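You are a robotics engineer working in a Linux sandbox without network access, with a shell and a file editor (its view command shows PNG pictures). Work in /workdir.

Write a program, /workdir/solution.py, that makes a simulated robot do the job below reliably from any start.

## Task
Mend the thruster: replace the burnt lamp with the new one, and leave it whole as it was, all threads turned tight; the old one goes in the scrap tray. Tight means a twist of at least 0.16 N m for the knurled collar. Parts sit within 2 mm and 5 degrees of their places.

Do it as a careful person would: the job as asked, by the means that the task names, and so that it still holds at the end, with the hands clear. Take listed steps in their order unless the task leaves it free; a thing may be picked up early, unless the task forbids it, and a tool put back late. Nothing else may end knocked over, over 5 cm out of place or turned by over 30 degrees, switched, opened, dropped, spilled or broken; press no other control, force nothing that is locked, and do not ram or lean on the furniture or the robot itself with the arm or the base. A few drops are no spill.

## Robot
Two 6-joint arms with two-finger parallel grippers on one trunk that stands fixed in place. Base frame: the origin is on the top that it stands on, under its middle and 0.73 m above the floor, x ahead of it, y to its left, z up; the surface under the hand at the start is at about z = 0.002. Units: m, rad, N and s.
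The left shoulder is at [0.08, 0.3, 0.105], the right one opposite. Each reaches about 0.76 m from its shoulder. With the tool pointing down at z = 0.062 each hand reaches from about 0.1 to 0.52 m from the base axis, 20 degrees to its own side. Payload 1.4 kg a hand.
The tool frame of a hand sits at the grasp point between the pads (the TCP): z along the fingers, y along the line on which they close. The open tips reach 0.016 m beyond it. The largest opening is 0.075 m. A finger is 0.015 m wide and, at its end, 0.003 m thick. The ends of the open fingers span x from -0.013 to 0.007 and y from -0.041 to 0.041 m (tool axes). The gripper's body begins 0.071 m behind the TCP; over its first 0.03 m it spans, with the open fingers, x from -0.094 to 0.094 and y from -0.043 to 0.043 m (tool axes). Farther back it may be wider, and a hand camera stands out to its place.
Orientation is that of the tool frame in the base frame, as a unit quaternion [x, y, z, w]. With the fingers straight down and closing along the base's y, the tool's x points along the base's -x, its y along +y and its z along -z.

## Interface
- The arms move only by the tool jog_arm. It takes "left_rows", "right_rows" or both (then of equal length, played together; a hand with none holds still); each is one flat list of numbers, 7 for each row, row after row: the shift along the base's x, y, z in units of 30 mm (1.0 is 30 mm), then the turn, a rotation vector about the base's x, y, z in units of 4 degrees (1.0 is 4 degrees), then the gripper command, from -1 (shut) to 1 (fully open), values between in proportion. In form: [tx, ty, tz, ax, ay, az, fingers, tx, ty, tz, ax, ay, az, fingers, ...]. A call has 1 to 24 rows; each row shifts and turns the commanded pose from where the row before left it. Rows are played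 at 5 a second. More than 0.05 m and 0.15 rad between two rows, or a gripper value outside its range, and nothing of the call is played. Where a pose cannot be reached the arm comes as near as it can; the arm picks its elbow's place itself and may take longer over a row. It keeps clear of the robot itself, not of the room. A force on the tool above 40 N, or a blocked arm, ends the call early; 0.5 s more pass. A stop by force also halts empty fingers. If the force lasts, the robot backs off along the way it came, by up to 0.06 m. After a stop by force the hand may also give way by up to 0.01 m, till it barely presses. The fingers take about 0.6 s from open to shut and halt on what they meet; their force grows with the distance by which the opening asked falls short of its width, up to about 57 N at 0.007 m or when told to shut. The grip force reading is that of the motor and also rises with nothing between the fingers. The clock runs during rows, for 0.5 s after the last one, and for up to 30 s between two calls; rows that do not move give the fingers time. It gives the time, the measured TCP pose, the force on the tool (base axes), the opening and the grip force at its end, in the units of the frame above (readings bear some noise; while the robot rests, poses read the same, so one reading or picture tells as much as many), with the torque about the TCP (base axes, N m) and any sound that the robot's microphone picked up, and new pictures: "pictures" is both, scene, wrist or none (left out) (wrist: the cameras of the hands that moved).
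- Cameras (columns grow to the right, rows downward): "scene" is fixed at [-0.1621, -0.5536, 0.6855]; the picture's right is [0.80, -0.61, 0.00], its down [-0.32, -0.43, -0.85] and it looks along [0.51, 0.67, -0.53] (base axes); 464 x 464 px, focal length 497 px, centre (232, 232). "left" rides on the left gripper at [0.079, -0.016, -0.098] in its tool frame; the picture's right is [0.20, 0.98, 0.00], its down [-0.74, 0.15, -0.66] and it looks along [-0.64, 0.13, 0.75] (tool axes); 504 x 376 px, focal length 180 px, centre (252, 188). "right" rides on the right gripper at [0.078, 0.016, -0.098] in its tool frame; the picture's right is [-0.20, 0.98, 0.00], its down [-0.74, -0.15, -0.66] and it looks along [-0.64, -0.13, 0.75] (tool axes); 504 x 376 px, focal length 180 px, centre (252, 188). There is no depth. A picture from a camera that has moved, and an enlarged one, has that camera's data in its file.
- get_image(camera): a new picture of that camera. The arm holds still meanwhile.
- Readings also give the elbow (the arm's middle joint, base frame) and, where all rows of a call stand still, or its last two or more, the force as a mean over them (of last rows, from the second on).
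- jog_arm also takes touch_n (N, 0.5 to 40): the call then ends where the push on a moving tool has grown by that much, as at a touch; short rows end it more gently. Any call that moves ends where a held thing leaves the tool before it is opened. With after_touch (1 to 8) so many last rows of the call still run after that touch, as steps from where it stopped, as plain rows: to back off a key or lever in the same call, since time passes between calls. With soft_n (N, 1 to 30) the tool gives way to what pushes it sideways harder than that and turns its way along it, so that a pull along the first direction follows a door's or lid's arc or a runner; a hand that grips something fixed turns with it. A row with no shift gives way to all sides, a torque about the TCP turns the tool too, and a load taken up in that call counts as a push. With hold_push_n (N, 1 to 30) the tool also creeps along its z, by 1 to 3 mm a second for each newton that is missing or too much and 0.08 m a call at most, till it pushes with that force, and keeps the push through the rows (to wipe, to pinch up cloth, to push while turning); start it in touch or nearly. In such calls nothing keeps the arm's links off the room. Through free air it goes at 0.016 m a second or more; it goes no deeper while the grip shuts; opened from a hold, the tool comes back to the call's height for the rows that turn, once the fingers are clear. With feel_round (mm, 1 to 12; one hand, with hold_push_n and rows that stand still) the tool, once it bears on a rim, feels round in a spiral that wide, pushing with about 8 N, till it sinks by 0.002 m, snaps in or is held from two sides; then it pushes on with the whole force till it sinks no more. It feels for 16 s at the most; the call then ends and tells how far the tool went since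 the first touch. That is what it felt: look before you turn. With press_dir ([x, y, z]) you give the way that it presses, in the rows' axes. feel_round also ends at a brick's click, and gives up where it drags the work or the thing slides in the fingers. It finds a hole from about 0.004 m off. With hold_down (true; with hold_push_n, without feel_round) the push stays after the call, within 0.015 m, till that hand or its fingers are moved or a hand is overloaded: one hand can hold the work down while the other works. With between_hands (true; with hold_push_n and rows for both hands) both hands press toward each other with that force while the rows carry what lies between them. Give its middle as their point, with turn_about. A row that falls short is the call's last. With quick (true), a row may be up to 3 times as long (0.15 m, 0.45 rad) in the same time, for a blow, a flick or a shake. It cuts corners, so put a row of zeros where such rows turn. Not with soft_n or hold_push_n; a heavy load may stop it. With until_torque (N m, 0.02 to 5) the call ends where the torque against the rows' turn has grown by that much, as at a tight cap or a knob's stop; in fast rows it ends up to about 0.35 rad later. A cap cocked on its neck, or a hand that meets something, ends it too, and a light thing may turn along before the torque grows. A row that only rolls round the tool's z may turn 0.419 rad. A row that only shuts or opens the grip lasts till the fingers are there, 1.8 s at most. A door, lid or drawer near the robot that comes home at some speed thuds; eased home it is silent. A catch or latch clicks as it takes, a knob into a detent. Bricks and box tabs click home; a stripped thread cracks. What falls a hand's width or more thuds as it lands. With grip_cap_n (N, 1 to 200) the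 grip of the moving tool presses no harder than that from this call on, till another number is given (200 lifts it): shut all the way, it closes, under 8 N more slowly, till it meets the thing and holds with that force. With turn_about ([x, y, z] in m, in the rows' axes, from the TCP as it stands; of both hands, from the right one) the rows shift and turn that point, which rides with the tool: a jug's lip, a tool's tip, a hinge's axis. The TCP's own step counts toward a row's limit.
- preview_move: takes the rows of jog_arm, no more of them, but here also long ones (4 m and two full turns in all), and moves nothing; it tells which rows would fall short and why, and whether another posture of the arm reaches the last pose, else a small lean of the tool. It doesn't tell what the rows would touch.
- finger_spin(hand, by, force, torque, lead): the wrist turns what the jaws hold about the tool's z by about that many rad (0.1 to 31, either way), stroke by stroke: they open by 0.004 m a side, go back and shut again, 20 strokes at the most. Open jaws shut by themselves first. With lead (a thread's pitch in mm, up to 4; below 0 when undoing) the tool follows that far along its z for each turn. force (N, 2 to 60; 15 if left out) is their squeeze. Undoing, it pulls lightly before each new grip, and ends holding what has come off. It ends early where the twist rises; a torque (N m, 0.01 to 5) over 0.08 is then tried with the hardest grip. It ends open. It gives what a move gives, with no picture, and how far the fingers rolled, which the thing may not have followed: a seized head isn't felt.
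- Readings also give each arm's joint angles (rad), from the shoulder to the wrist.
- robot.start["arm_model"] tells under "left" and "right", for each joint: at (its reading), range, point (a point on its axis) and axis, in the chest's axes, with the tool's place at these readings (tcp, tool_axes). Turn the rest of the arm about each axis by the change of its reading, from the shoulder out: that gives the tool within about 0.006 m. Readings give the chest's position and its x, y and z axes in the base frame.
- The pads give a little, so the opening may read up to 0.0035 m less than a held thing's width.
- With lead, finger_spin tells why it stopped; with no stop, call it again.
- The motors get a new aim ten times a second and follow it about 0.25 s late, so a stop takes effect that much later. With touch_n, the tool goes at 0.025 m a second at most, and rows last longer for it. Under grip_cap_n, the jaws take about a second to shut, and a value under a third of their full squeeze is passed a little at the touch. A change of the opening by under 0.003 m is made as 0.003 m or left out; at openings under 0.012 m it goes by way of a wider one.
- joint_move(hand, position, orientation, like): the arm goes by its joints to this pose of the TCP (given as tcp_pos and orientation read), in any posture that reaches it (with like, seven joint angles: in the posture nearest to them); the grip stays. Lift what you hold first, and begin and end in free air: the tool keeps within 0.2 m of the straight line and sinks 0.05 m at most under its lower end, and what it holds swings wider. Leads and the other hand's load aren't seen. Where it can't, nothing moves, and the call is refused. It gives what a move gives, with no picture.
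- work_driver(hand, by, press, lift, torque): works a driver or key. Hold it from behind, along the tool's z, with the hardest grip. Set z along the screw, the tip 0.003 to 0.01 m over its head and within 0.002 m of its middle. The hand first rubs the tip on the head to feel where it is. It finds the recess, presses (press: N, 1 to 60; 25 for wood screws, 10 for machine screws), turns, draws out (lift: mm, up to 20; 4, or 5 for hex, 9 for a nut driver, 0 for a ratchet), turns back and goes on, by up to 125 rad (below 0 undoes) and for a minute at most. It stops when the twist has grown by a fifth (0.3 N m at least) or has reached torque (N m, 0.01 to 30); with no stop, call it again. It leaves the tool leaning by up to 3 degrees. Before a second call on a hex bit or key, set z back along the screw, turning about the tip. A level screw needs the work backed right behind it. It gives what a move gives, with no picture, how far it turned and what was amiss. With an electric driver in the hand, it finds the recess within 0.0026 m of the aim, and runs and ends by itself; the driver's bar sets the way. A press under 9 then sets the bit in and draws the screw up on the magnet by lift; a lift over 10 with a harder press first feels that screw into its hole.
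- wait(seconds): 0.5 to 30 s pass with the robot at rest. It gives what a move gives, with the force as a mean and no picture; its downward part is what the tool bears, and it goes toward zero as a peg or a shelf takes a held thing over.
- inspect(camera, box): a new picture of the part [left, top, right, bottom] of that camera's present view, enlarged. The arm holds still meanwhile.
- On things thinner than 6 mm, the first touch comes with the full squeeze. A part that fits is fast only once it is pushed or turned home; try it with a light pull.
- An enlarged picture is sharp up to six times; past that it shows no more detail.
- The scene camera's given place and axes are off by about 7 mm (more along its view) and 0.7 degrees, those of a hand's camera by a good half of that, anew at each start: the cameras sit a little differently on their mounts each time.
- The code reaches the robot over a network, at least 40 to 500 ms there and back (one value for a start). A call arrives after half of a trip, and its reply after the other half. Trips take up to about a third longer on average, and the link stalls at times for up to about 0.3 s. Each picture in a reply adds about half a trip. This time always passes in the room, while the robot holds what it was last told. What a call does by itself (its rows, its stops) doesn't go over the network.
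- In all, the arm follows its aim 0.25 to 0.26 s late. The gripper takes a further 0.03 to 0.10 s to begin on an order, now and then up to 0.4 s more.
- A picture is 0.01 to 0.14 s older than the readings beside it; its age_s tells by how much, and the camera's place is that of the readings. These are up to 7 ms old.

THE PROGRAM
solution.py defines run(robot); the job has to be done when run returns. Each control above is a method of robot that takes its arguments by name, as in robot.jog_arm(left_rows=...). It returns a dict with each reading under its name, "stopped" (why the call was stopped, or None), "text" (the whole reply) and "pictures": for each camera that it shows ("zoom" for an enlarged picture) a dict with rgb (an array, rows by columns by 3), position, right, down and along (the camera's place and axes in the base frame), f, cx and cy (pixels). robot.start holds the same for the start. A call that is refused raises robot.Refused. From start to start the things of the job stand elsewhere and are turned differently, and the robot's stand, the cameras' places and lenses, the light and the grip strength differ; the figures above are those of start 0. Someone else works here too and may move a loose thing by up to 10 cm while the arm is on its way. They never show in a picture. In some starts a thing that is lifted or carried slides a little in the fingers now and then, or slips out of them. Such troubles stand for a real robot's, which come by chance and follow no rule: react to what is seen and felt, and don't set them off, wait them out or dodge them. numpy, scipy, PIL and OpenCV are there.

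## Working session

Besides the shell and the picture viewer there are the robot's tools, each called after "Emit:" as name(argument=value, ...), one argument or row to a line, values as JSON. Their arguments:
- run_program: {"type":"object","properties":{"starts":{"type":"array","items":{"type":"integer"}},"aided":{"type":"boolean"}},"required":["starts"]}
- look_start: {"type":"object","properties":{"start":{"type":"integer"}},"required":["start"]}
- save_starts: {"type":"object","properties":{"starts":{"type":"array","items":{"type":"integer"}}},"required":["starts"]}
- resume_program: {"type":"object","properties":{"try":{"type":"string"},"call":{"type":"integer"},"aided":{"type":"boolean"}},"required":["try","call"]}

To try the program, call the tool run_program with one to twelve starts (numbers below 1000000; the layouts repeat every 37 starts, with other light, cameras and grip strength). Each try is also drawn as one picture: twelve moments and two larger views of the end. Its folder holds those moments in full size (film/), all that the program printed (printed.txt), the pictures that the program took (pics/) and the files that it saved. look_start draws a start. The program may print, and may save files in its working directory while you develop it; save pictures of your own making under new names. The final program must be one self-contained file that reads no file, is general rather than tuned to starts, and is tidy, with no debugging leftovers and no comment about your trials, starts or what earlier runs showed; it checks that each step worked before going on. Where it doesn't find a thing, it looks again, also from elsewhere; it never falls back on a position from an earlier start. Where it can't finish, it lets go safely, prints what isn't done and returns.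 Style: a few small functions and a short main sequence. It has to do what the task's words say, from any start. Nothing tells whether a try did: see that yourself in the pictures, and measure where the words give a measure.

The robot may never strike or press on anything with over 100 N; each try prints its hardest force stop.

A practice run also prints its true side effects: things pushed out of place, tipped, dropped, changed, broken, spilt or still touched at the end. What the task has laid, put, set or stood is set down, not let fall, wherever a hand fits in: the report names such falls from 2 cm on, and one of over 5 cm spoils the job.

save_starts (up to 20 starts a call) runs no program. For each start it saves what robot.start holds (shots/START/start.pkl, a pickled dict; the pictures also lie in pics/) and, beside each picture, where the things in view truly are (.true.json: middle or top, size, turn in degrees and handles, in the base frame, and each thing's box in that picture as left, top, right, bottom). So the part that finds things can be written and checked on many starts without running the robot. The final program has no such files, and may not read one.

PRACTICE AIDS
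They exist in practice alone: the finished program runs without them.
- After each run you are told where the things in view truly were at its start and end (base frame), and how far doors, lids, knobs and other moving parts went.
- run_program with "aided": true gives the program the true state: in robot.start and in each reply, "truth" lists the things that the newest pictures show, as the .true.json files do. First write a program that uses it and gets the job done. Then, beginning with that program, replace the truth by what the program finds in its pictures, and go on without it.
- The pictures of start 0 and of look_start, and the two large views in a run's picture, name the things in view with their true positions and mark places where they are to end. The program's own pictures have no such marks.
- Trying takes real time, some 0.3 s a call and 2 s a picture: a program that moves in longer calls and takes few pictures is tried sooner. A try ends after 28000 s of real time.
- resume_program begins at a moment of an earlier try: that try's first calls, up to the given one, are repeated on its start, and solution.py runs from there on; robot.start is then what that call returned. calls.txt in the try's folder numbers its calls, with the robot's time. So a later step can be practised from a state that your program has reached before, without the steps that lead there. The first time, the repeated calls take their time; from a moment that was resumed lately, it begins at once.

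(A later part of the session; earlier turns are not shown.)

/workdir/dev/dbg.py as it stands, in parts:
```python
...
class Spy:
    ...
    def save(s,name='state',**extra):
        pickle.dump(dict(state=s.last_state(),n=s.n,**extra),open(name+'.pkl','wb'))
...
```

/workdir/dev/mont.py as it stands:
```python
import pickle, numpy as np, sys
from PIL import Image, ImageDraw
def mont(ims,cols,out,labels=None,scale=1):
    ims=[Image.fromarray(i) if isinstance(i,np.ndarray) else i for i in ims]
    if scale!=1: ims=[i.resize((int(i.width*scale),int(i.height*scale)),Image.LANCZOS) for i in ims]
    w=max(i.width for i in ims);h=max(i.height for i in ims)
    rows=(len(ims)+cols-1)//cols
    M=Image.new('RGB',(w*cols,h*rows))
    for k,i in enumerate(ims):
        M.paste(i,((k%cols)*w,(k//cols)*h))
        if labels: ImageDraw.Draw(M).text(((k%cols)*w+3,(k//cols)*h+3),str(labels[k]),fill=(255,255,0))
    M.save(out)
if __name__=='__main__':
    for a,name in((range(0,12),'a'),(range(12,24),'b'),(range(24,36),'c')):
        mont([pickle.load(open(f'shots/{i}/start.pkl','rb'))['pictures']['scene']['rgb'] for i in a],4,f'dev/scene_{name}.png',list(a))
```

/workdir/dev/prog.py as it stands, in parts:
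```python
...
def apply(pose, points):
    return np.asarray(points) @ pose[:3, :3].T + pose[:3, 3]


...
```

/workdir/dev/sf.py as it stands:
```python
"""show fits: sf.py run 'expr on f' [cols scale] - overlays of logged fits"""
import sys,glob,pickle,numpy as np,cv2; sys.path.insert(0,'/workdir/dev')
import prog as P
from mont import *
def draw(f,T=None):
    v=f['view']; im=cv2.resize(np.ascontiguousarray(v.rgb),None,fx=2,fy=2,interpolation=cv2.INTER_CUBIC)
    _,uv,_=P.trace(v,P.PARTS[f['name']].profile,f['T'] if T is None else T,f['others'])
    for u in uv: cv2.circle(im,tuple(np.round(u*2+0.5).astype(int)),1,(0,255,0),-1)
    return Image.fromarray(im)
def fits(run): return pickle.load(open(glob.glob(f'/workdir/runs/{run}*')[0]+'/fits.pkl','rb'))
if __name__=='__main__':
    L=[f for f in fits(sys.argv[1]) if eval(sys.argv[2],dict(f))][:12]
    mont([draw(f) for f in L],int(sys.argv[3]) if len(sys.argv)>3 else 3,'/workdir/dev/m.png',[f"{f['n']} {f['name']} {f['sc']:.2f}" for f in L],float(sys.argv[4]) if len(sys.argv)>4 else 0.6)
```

View /workdir/dev/m.png

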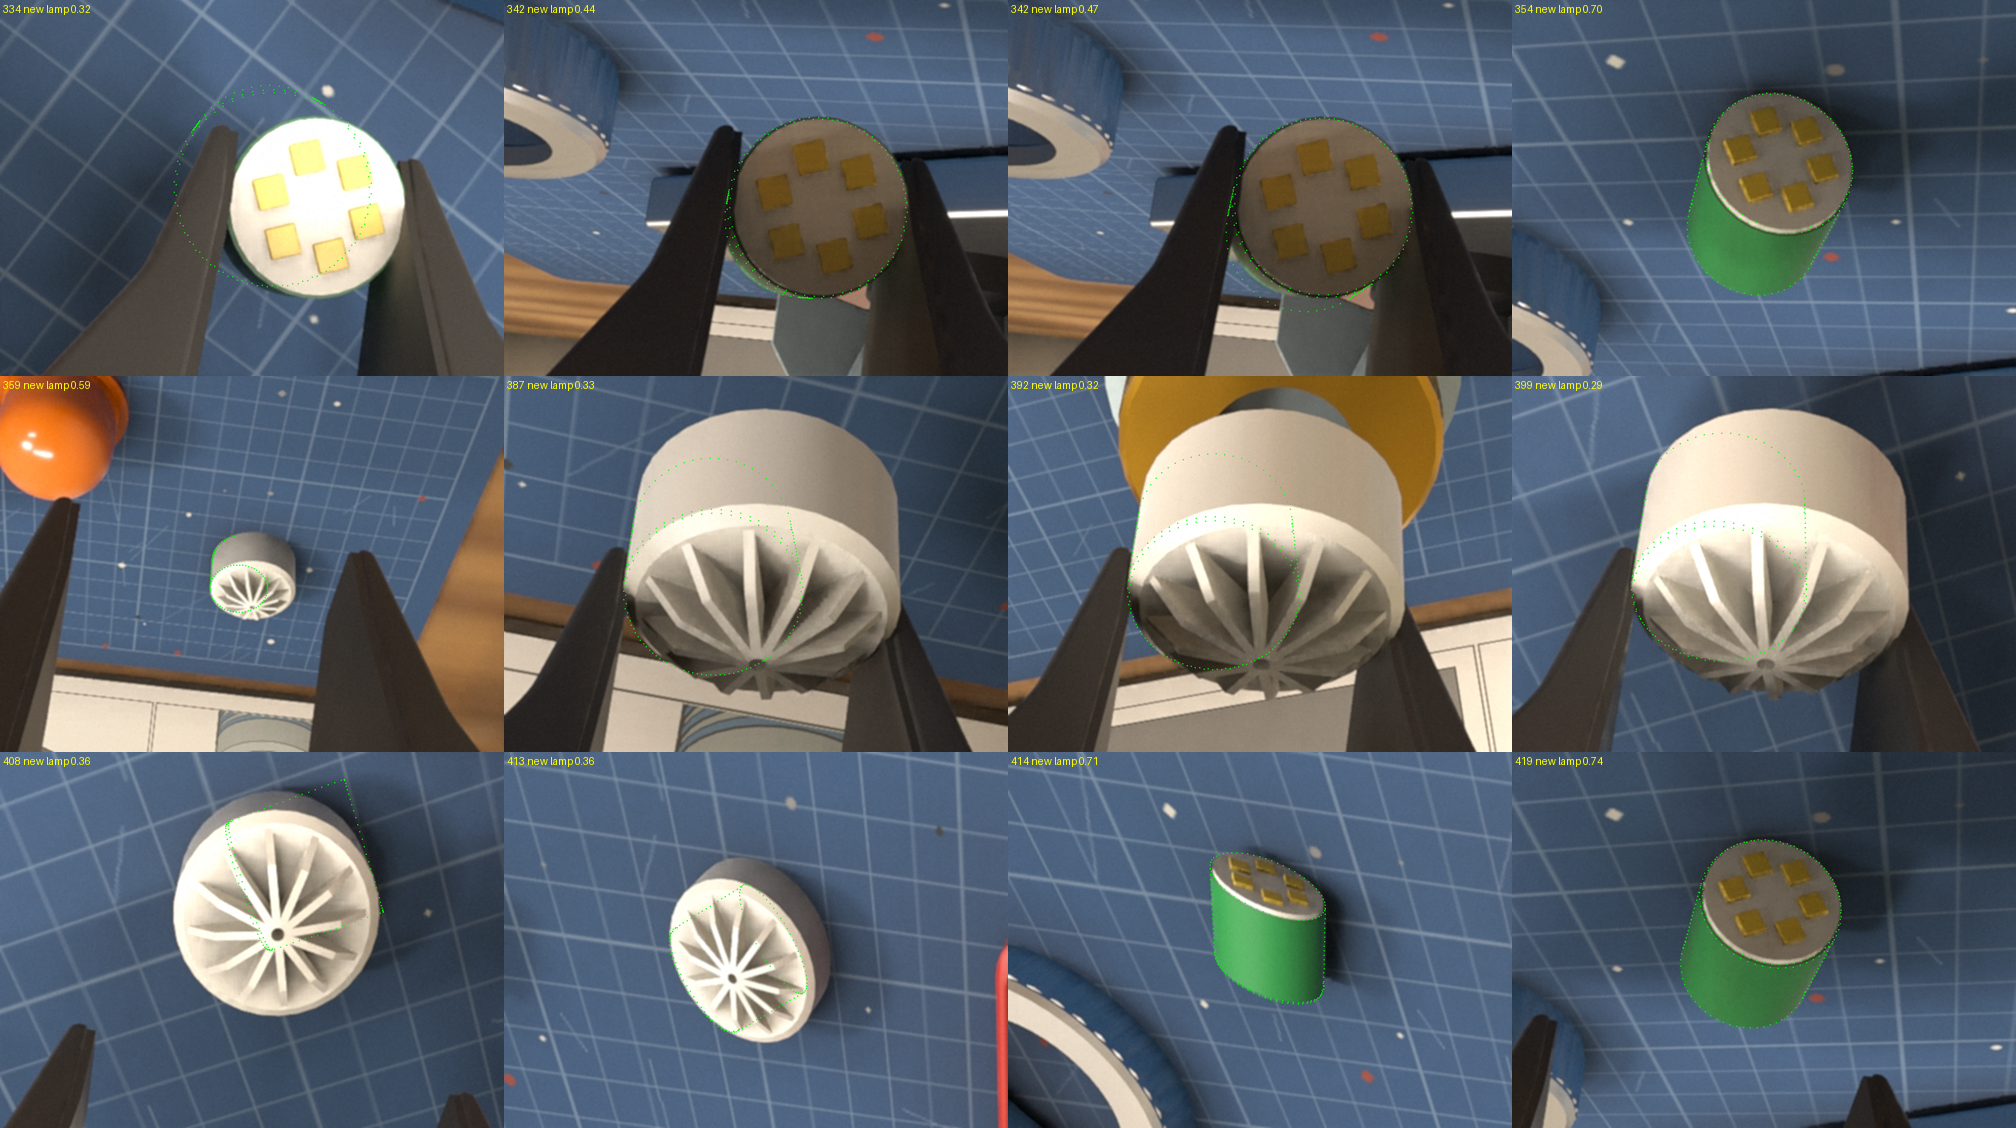

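```bash
cd /workdir; grep "^\[31[67]\]\|^\[333\]\|^\[350\]\|^\[43[23]\]\|^\[457\]" runs/028_start6/trace.txt | cut -c1-400; python3 - <<'E'
import sys; sys.path.insert(0,'/workdir/dev')
from sf import *
for f in fits('028_start6'):
    if f['n'] in (308,425,452): print(f['n'],P.apply(f['tool'],P.PAD).round(4),f['tool'][:3,2].round(2))
E
ls runs/028_start6/film; python3 - <<'E'
from PIL import Image
a=Image.open('/workdir/start0/pics/000_scene.png').crop((150,130,270,230)).resize((840,700),Image.LANCZOS)
b=Image.open('/workdir/start0/pics/000_left.png').resize((938,700))
m=Image.new('RGB',(1778,700)); m.paste(a,(0,0)); m.paste(b,(840,0)); m.save('/workdir/dev/m.png')
E
```

```text
[316]    settle 8 [-0.5  1.   6. ] (-0.2,2.9,6.1|10) (-0.1,2.5,6.2|15) (-0.3,2.3,6.0|19) (-0.3,2.3,5.9|22) (-0.3,2.3,5.0|28) (-0.4,2.1,4.3|30) (-0.6,2.1,3.9|34) (-0.6,1.9,3.3|37) [-1.   0.1  0.3]
[317]   shut_on new lamp w0.019 T-1.7 lamp[0.311, 0.134, 0.012]y-130t1 burnt lamp[0.303, 0.284, 0.016]y-45t0
[333]    steer 16 left -0.7 (1.0,-0.6,-31.6|5) (1.2,-0.7,-31.1|1) (-0.3,-2.4,-30.5|-0) (-1.7,-0.9,-28.7|-1) (-1.8,-2.1,-23.8|-1) (-1.1,-0.7,-20.7|-0) (-1.1,-1.0,-16.3|-2) (-0.2,-0.4,-11.4|-0) (0.0,-0.1,-6.5|-0) (-0.5,0.1,-2.7|-0) (0.6,-0.1,-0.7|0) (-0.3,0.0,0.7|-0)
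[350]    steer 8 left 4.5 (1.1,3.0,26.7|-0) (0.1,1.6,21.0|1) (-0.7,1.1,15.8|-1) (0.3,-0.0,12.2|-1) (-0.2,0.4,6.4|-0) (-0.2,0.1,4.8|3) (0.3,0.6,4.6|4) (0.5,0.2,4.5|4)
[432]    settle 7 [1.1 0.8 3.4] (0.0,0.0,1.2|0) (0.9,-0.9,0.4|-0) (0.1,0.3,-1.2|-0) (-0.3,0.2,-1.3|-0) (-0.8,-0.0,-0.5|0) (-0.3,0.3,-0.8|-0) (-0.5,0.2,-0.6|0) [-0.1 -0.  -0.1]
[433]   shut_on new lamp w0.019 T-0.01 lamp[0.28, 0.105, 0.012]y70t91
[457]    steer 5 left 4.6 (-2.9,2.0,9.5|0) (-2.3,1.4,4.9|1) (-2.4,1.4,4.8|3) (-1.5,0.8,4.4|4) (-1.2,0.8,4.6|3)
308 [0.2996 0.152  0.0126] [ 0.57  0.3  -0.76]
425 [0.2727 0.1118 0.0114] [ 0.46 -0.19 -0.87]
452 [0.2562 0.1025 0.0234] [ 0.38  0.52 -0.76]
00_0s.png
01_24s.png
02_64s.png
03_91s.png
04_121s.png
05_171s.png
06_212s.png
07_290s.png
08_359s.png
09_448s.png
10_613s.png
11_652s.png
```

View /workdir/dev/m.png

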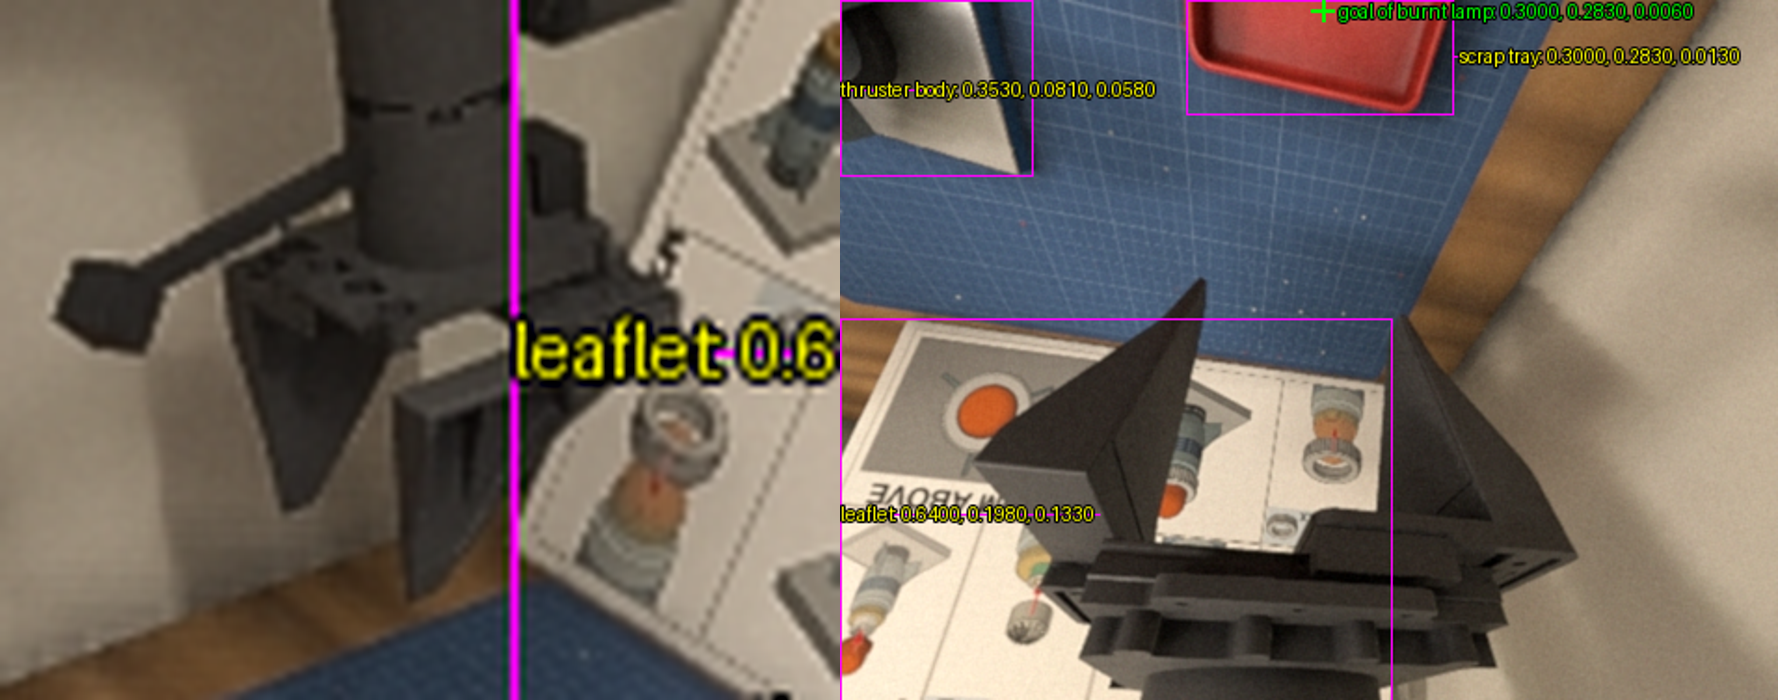

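```bash
cd /workdir; cat solution.py; wc -l dev/prog.py; sed -n 1,380p dev/prog.py
```

```text
import sys; sys.path.insert(0,'/workdir/dev')
import wrap
T=wrap.topple
def run(robot): wrap.run(robot,resume=('027_start6',5),before={5:lambda b:T(b,'new lamp',1,20),6:lambda b:T(b,'cage',2),7:lambda b:T(b,'dome',1,-50),8:lambda b:T(b,'collar',2)})
1056 dev/prog.py
"""Replaces the thruster's burnt lamp, with the left arm.

The arm's readings are off by degrees, so the hand camera takes its bearings from the ruling of the cutting mat.
The round parts are measured by laying their outlines on enlarged pictures, both at rest and in the hand.
A pose is a 4 x 4 matrix; that of a part sits at the middle of its foot, that of the neck at its top.
"""
from collections import namedtuple
from operator import itemgetter

import cv2
import numpy as np
from scipy.optimize import least_squares
from scipy.spatial.transform import Rotation as Rot

MAT_Z, CELL, NECK_Z, TRAY_FLOOR_Z, TRAVEL_Z = 0.002, 0.01, 0.114, 0.0065, 0.178
UP = np.array([0.0, 0.0, 1.0])
PLAN = np.dstack(np.meshgrid(np.arange(0.05, 0.62, 0.002), np.arange(-0.2, 0.48, 0.002), 0.0, indexing="ij"))

# The hand, in the tool's axes. It leans outward at work, since the wrist can't point it straight down that high.
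CAMERA_AT = np.array([0.0786, -0.0164, -0.0975])
CAMERA_AXES = Rot.from_quat([-0.2722, -0.2212, 0.5913, 0.7262]).as_matrix()
TIP_CORNER, PAD = np.array([0.005, 0.0015, 0.016]), np.array([0, 0, 0.016])
HULL = np.array([(x, y, z) for x in np.linspace(-0.094, 0.094, 9) for y in (-0.045, 0, 0.045) for z in (-0.071, -0.13)]
                + [(x, y, -0.19) for x in (-0.045, 0.045) for y in (-0.045, 0.045)]
                + [t * CAMERA_AT + (1 - t) * PAD for t in (0.2, 0.4, 0.6, 0.8)])
OPEN, LEAN, LEANS = 0.075, np.radians(15), np.radians(range(-50, 51, 10))
WRIST, STRETCH, ELBOW = np.array([0, 0, -0.2]), 0.458, 0.075

# Where the hand goes to look round: distance and bearing from the shoulder, and spin.
LOOKOUTS = [(0.2, -5, 0), (0.2, -25, 0), (0.23, -55, 0), (0.3, -25, 0), (0.3, 0, 0), (0.22, -40, 90), (0.33, -45, 70),
            (0.32, -55, 0), (0.36, -35, 0), (0.3, -15, -70), (0.2, -20, -70), (0.17, 0, 0), (0.17, -20, 60)]

# Colours as log red/green, log blue/green and log brightness, each less the mat's, and how far they may stray.
RED = (1.3, -0.39, -0.2), (0.4, 0.25, 0.9)
ORANGE = (0.87, -1.0, -0.1), (0.3, 0.45, 0.9)
BRASS = (0.55, -1.2, -0.3), (0.25, 0.4, 0.9)
GREEN = (-0.55, -0.75, -0.75), (0.4, 0.3, 0.7)
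CREAM = (0.33, -0.65, 0.55), (0.25, 0.45, 0.6)
PALE = (0.29, -0.35, 0.4), (0.2, 0.2, 0.7)
SOOT = (0.42, -0.5, -1.1), (0.25, 0.25, 0.6)

# Sections of the round parts, as (radius, height) from the foot's inside round the outside to the top's inside.
LAMP = np.array([(0, 0), (9.95, 0), (9.95, 18.05), (9.7, 18.6), (0, 18.6)]) / 1000
CAGE = np.array([(10.5, 5), (10.5, 0), (15.05, 0), (15.05, 13.95), (13, 13.95)]) / 1000
DOME = np.array([(16.5, 5), (16.5, 0), (21.05, 0), (21.05, 3), (18.05, 3)]
                + [(18.05 * np.cos(a), 18.3 + 16.8 * np.sin(a)) for a in np.radians(range(0, 91, 5))]) / 1000
COLLAR = np.array([(22.3, 5), (22.3, 0), (27.5, 0), (27.5, 13.9), (26, 15.5), (18.25, 15.5), (18.25, 13)]) / 1000
HEAD = np.r_[COLLAR[:5], [(0.01805, 0.0155)], DOME[5:] + [0, 0.0075]]
NECK = np.array([(0, -8.1), (22, -8.1), (22, -1.1), (21, 0), (10.25, 0), (10.25, -5)]) / 1000

# colours: by the height at which they show; grip: the pads' ends over the foot; seat: the foot over the neck's top in
# the whole thruster; rests: the tilts at which the part can lie when it has toppled.
Part = namedtuple("Part", "profile radius height colours grip seat rests")
PARTS = {
    "neck": Part(NECK, 0.022, 0, {-0.003: BRASS}, 0, 0, ()),
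    "head": Part(HEAD, 0.0275, 0.043, {0.026: ORANGE}, 0, -0.0075, ()),
    "burnt lamp": Part(LAMP, 0.01, 0.0186, {0.01: SOOT}, 0.0115, -0.0083, (90,)),
    "new lamp": Part(LAMP, 0.01, 0.0186, {0.003: GREEN, 0.018: CREAM}, 0.0115, -0.0083, (90, 180)),
    "cage": Part(CAGE, 0.015, 0.022, {0.01: PALE}, 0.005, 0, (90, 166)),
    "dome": Part(DOME, 0.021, 0.035, {0.018: ORANGE}, 0.009, 0, (101,)),
    "collar": Part(COLLAR, 0.0275, 0.0155, {0.015: PALE}, 0.004, -0.0075, (90, 180)),
}
THREAD = 0.006
SHARE = itemgetter(1)


class Trouble(Exception):
    """The job can't go on."""


class Missed(Exception):
    """A part is not where the hand needs it; the step has to begin again."""


# ---------------------------------------------------------------- geometry

def turn(rotvec):
    return Rot.from_rotvec(rotvec).as_matrix()


def frame(place, axes=np.eye(3)):
    pose = np.eye(4)
    pose[:3, :3], pose[:3, 3] = axes, place
    return pose


def camera_pose(picture):
    axes = np.transpose([picture["right"], picture["down"], picture["along"]])
    return frame(picture["position"], Rot.from_matrix(axes).as_matrix())


def apply(pose, points):
    return np.asarray(points) @ pose[:3, :3].T + pose[:3, 3]


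def gap(a, b):
    """The shift and the turn that lead from one pose to another."""
    return np.r_[b[:3, 3] - a[:3, 3], Rot.from_matrix(b[:3, :3] @ a[:3, :3].T).as_rotvec()]


def moved(pose, step):
    step = np.r_[step, 0, 0, 0]
    return frame(pose[:3, 3] + step[:3], turn(step[3:6]) @ pose[:3, :3])


def apart(a, b):
    return np.linalg.norm(np.asarray(a)[..., :2] - np.asarray(b)[..., :2], axis=-1)


def tilt(pose):
    return np.arccos(np.clip(pose[2, 2], -1, 1))


def resting(part, place, axes=np.eye(3)):
    """The pose of a part that is turned like this and touches a level top, with its middle over this place."""
    drop = np.r_[part.profile, [(0, part.height)]] @ [np.hypot(*axes[:2, 2]), -axes[2, 2]]
    return frame(place + UP * drop.max() - axes[:, 2] * [1, 1, 0] * part.height / 2, axes)


def toppled(part, place):
    """The ways in which a part may lie at this place."""
    return [resting(part, place, turn(UP * heading) @ turn([0, angle, 0])) for angle in np.radians(part.rests)
            for heading in np.linspace(0, 2 * np.pi, int(24 * np.sin(angle) + 1), endpoint=False)]


def jostled(pose, hinge):
    """Poses near this one: higher, lower and tipped about the hinge."""
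    return [moved(pose, [0, 0, rise, *angle * hinge]) for rise in np.linspace(-0.009, 0.009, 7)
            for angle in np.radians([0, -10, 10, -20, 20])]


# ---------------------------------------------------------------- pictures

def blur(image, sigma):
    return cv2.GaussianBlur(np.asarray(image, np.float32), (0, 0), sigma)


def lookup(image, uv):
    uv = uv.astype(np.float32)
    return cv2.remap(image, uv[..., 0], uv[..., 1], cv2.INTER_LINEAR)


def peaks(values, places, spacing, least):
    """The places of the three highest peaks, the highest first."""
    top = (values == cv2.dilate(values, np.ones((spacing, spacing)))) & (values > least)
    return places[top][np.argsort(-values[top])[:3]]


class View:
    """A picture and the pose of its camera."""

    def __init__(self, picture, pose):
        self.rgb, self.f, self.pose = picture["rgb"], picture["f"], pose
        self.centre = np.array([picture["cx"], picture["cy"]]) - 0.5
        self.size = np.array(self.rgb.shape[1::-1])

    def ray(self, uv):
        return self.pose[:3, :3] @ np.r_[(uv - self.centre) / self.f, 1]

    def pixel(self, points):
        local = (np.asarray(points) - self.pose[:3, 3]) @ self.pose[:3, :3]
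        return local[..., :2] / np.maximum(local[..., 2:], 1e-3) * self.f + self.centre

    def sample(self, image, points):
        return lookup(np.asarray(image, np.float32), self.pixel(points))

    def mat(self):
        r, g, b = np.moveaxis(blur(self.rgb, 1.5), -1, 0)
        return (b > 1.22 * r) & (b > 1.06 * g) & (g > 1.04 * r) & (b > 30)

    def likeness(self, colour):
        logs = np.log(blur(self.rgb, 0.6) + 8)
        r, g, b = np.moveaxis(logs - np.median(logs[self.mat()], axis=0), -1, 0)
        return np.exp(-(((np.dstack([r - g, b - g, (r + g + b) / 3]) - colour[0]) / colour[1]) ** 2).sum(-1))


def fit_to_ruling(view, origin):
    """Refines the view's pose on the mat's ruling; origin is a crossing of two bold lines.
    Returns how far the bold lines lie from where origin puts them, or None without a sure fit."""
    mask = cv2.erode(view.mat().astype(np.float32), np.ones((5, 5)))
    grey = np.log(view.rgb.sum(-1) + 30.0)
    lines = mask * np.clip(grey - blur(grey * mask, view.f / 45) / (blur(mask, view.f / 45) + 1e-6), -0.15, 0.25)
    ahead = (view.pose[:3, 3] + 0.3 * view.pose[2, 3] * view.pose[:3, 2])[:2]
    middle = origin + np.round((ahead - origin) / (5 * CELL)) * 5 * CELL
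    ticks = np.arange(-240, 240) * CELL / 8
    offsets = np.meshgrid(ticks, ticks, indexing="ij")
    plane = np.dstack([offsets[0] + middle[0], offsets[1] + middle[1], 0 * offsets[0] + MAT_Z])
    k, nodes = 2 * np.pi / CELL, plane[4::8, 4::8]

    def phase(step, where):
        eye, rays = view.pose[:3, 3] + step[:3], (nodes[where] - view.pose[:3, 3]) @ turn(step[3:]).T
        return k * (eye + rays * (MAT_Z - eye[2]) / rays[:, 2:] - nodes[where])[:, :2]

    for rough in (True, True, False, False):
        flat, seen = view.sample(lines, plane), view.sample(mask, plane)
        good = blur(seen, 6)[4::8, 4::8] > 0.6
        if good.sum() < 60:
            return None
        waves = np.dstack([(blur(flat * np.cos(k * a), 7) - 1j * blur(flat * np.sin(k * a), 7))[4::8, 4::8] * good
                           for a in offsets])
        if rough:  # the change of phase between neighbouring cells doesn't wrap round
            i, j = np.nonzero(good[:-1, :-1])
            near, far = (np.r_[i, i], np.r_[j, j]), (np.r_[i + 1, i], np.r_[j, j + 1])
            wave = waves[far] * waves[near].conj()
            weight, first = np.abs(wave) ** 0.5, np.zeros(6)
            miss = lambda s: np.r_[(weight * (phase(s, far) - phase(s, near) - np.angle(wave))).ravel(), 100 * s[:2]]
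        else:
            wave = waves[good]
            wave = wave / np.maximum(np.abs(wave), np.percentile(np.abs(wave), 70) + 1e-9)
            mean = np.angle(wave.sum(0))
            weight, first = np.abs(wave), np.r_[mean / k, 0, 0, 0, 0]
            miss = lambda s: (weight * (phase(s, good) - mean - np.angle(wave / np.exp(1j * mean)))).ravel()
        weight = np.minimum(weight / (np.percentile(weight, 70) + 1e-9), 1)
        fit = least_squares(miss, first, loss="cauchy", f_scale=0.05 if rough else 0.15, x_scale=[0.2] * 3 + [1] * 3)
        view.pose = moved(view.pose, fit.x)
    if (np.abs(wave.sum(0)) < 0.85 * np.abs(wave).sum(0)).any():
        return None
    flat, inner = view.sample(blur(lines, 1.3), plane), cv2.erode(np.float32(seen > 0.9), np.ones((7, 7)))
    fifths = lambda image: image[::8].sum(1).reshape(-1, 5).sum(0)
    ridges = [fifths((2 * f - np.roll(f, 3, 0) - np.roll(f, -3, 0)) * w) / (fifths(w) + 1)
              for f, w in ((flat, inner), (flat.T, inner.T))]
    return ((np.argmax(np.multiply(ridges, [1.15, 1, 1, 1, 1]), axis=1) + 2) % 5 - 2) * CELL


def eye_from_fingertips(view, width):
    """The camera's place on the hand, from a view (in the tool's axes) of the dark fingertips over the mat."""
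    blue = cv2.resize(blur(view.rgb[..., 2], 0.7), None, fx=4, fy=4, interpolation=cv2.INTER_CUBIC)
    rows, columns = (np.indices(blue.shape) - 1.5) / 4
    middle, half, rays = TIP_CORNER * [1, 0, 1], np.array([0, width / 2 + TIP_CORNER[1], 0]), []
    for side in (-1, 1):
        tip = view.pixel(middle + side * half) + [0, 15]
        for reach in (60, 14):
            near = (abs(columns - tip[0]) < reach) & (abs(rows - tip[1]) < reach)
            dark = near & (blue <= np.percentile(blue[near], [4, 60]).mean())
            _, labels, stats, _ = cv2.connectedComponentsWithStats(dark.astype(np.uint8))
            finger = labels == 1 + stats[1:, 4].argmax()
            top = rows[finger].min()
            tip = np.array([columns[finger & (rows < top + 2.5)].mean(), top])
        rays.append(view.ray(tip))
    depth, miss = np.linalg.lstsq(np.c_[-rays[0], rays[1]], 2 * half, rcond=None)[:2]
    return middle - depth @ rays / 2 if miss.sum() < 0.001 ** 2 else None


def hidden(profile, points, eye):
    """Which points, given like the eye in a part's axes, lie behind that part."""
    outer = profile[profile[:, 0].argmax():profile[:, 1].argmax() + 1]
    way = (eye - points) / np.linalg.norm(eye - points, axis=1, keepdims=True)
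    path = points[:, None] + way[:, None] * np.geomspace(0.001, 0.08, 50)[:, None]
    solid = np.interp(path[..., 2], outer[:, 1], outer[:, 0], left=0, right=0)
    return (np.hypot(path[..., 0], path[..., 1]) < solid - 0.0002).any(1)


def outline(profile, eye):
    """Points on a round part's rims and flanks as the eye sees them, with their directions, in the part's axes."""
    bearing, distance = np.arctan2(eye[1], eye[0]), np.hypot(*eye[:2])
    ring = lambda r, z, a: np.c_[r * np.cos(a + bearing), r * np.sin(a + bearing), z + 0 * a]
    sides = np.diff(profile, axis=0)
    ways, points, tangents = sides / np.linalg.norm(sides, axis=1, keepdims=True), [], []
    for (r, z), side, last, way in zip(profile[1:], sides[1:], ways, ways[1:]):
        n = round(np.hypot(*side) * 1000)
        a = np.linspace(0, 2 * np.pi, int(r * 6000), endpoint=False)
        facing = [dz * (distance * np.cos(a) - r) > dr * (eye[2] - z) for dr, dz in (last, way)]
        a = a[(facing[0] != facing[1]) | (last @ way < 0.98)]
        points.append(ring(r, z, a))
        tangents.append(ring(1, 0, a + np.pi / 2))
        grazing = (r + (eye[2] - z) * way[0] / way[1]) / distance if way[1] > 0 else 1
        for sign in (-1, 1) if n and abs(grazing) < 1 else ():
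            t, a = (np.arange(n) + 0.5) / n, np.full(n, sign * np.arccos(grazing))
            points.append(ring(r + side[0] * t, z + side[1] * t, a))
            tangents.append(ring(*way, a))
    return np.vstack(points), np.vstack(tangents)


def trace(view, profile, pose, others):
    """An outline as far as the view shows it: its points in the part's axes, their pixels and normals."""
    eye = view.pose[:3, 3]
    points, tangents = outline(profile, apply(np.linalg.inv(pose), eye))
    uv = view.pixel(apply(pose, points))
    along = view.pixel(apply(pose, points + 1e-4 * tangents)) - uv
    seen = ((uv > 2) & (uv < view.size - 3)).all(1)
    for other, place in [(profile, pose), *others]:
        back = np.linalg.inv(place)
        seen &= ~hidden(other, apply(back @ pose, points), apply(back, eye))
    normals = along[:, ::-1] * [1, -1] / np.linalg.norm(along, axis=1, keepdims=True)
    return points[seen], uv[seen], normals[seen]


def edges(view, sigma, uv, normals):
    """The change of colour across an outline at the pixels uv[point, trial]."""
    soft = blur(np.sqrt(view.rgb + 10.0) * 20, sigma)
    across, down = (lookup(cv2.Sobel(soft, cv2.CV_32F, *way) / 8, uv) for way in ((1, 0), (0, 1)))
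    nx, ny = normals.T[:, :, None, None]
    square, aslant = np.linalg.norm([across * nx + down * ny, down * nx - across * ny], axis=-1)
    return np.maximum(square - 0.7 * aslant, 0) * sigma


def snap(view, profile, guess, others, loose):
    """Draws an outline onto the nearest edges; only a loose part may rise or tilt.
    Returns its pose and the share of the outline that was found."""
    posed = lambda s: moved(guess, [*0.01 * s[:3] * [1, 1, loose], *0.1 * loose * guess[:3, :2] @ s[3:]])
    pose, step = guess, np.zeros(5)
    for window in (5, 3, 2, 1.5):
        points, uv, normals = trace(view, profile, pose, others)
        if len(points) < 40:
            return guess, 0
        offsets = np.arange(-window, window + 0.01, 0.125)
        strength = edges(view, 1.0, uv[:, None] + normals[:, None] * offsets[:, None], normals)
        best = (strength * np.exp(-0.5 * (offsets / window) ** 2 * (window > 2))).argmax(1)
        peak = strength.max(1) * (best > 0) * (best < len(offsets) - 1)
        goal, weight = uv + normals * offsets[best, None], np.clip(peak / 4 - 0.4, 0, 1)
        miss = lambda s: ((view.pixel(apply(posed(s), points)) - goal) * normals).sum(1)
        step = least_squares(lambda s: np.r_[weight * miss(s), 0.5 * s], step, loss="cauchy", f_scale=0.25 * window).x
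        pose = posed(step)
    return pose, np.mean(np.minimum(3 * weight, 1) * (abs(miss(step)) < 0.8))


def rough_fits(view, profile, guess, reach, others):
    """The poses within reach of the guess at which an outline about meets the picture's edges, and how well."""
    points, _, normals = trace(view, profile, guess, others)
    if len(points) < 40:
        return []
    ticks = np.linspace(-reach, reach, 49)
    shifts = np.dstack(np.meshgrid(ticks, ticks, 0))
    pace = max(1.5, reach / 24 * view.f / np.linalg.norm(guess[:3, 3] - view.pose[:3, 3]))
    strength = edges(view, pace, view.pixel(apply(guess, points)[:, None] + shifts.reshape(-1, 3)), normals)
    match = (strength / (strength + 6)).mean(0).reshape(49, 49)
    return [(moved(guess, top[:3]), top[3]) for top in peaks(match, np.dstack([shifts, match]), 5, 0.7 * match.max())]


def fit_part(view, profile, guesses, reach, others, loose):
    """The pose near any of the guesses that suits the picture best, and the share of its outline that was found."""
    rough = sorted((fit for guess in guesses for fit in rough_fits(view, profile, guess, reach, others)), key=SHARE)
    return max((snap(view, profile, start, others, loose) for start, _ in [(guesses[0], 0)] + rough[-8:]), key=SHARE)


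def coloured_spots(view, part, z):
    """The places where patches of the part's colours and size suggest that it stands or lies at this height.
    Islands, which have mat or tray all round them, count most."""
    ground = view.sample(view.mat() | (view.likeness(RED) > 0.2), PLAN + UP * (z + part.height / 2))
    _, labels, boxes, _ = cv2.connectedComponentsWithStats(np.uint8(ground < 0.5))
    islands = (boxes[labels, 2:4].max(-1) * 0.002 < 2 * (part.radius + part.height)) & (z < NECK_Z / 2)
    flats = [view.sample(view.likeness(colour), PLAN + UP * (z + height)) for height, colour in part.colours.items()]
    patches = np.min([blur(flat, part.radius * 300) - blur(flat, part.radius * 900) for flat in flats], 0)
    return peaks(patches + blur(islands * (1 + 4 * sum(flats)), part.radius * 400), PLAN + UP * z, 15, 0.03)


def green_end_down(view, pose):
    """The new lamp's outline fits either way round: turns its pose so that the green end is the foot."""
    part = PARTS["new lamp"]
    ends = apply(pose, [0 * UP, part.height * UP])
    near = np.linalg.norm(ends - view.pose[:3, 3], axis=1).argmin()
    r, g, b = view.sample(blur(view.rgb, 3), ends[None])[0, near]
    return pose if (g > 1.25 * r) == (near == 0) else pose @ frame(part.height * UP, turn([np.pi, 0, 0]))


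def tray_in(view):
    """The middle of the tray's floor, if the view shows the whole tray."""
    red = view.sample(view.likeness(RED), PLAN + UP * 0.013) > 0.3
    for blob in cv2.findContours(red.astype(np.uint8), cv2.RETR_EXTERNAL, cv2.CHAIN_APPROX_NONE)[0]:
        (column, row), sides, _ = cv2.minAreaRect(blob)
        if 0.072 < min(sides) * 0.002 < 0.125 and 0.092 < max(sides) * 0.002 < 0.145:
            return PLAN[round(row), round(column)] + UP * TRAY_FLOOR_Z
    return None


# ---------------------------------------------------------------- the arm

class Arm:
    """The arm's kinematics."""

    def __init__(self, model, chest):
        joints = [i for i, axis in enumerate(model["axis"]) if any(axis)]
        self.axes = [model["axis"][i] / np.linalg.norm(model["axis"][i]) for i in joints]
        self.points = np.array(model["point"])[joints] + chest
        self.home, self.range = np.array(model["at"])[joints], np.array(model["range"])[joints]
        self.tool = frame(np.add(model["tcp"], chest), Rot.from_matrix(np.transpose(model["tool_axes"])).as_matrix())

    def chain(self, q):
        pose, links = np.eye(4), []
        for axis, point, angle in zip(self.axes, self.points, q - self.home):
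```

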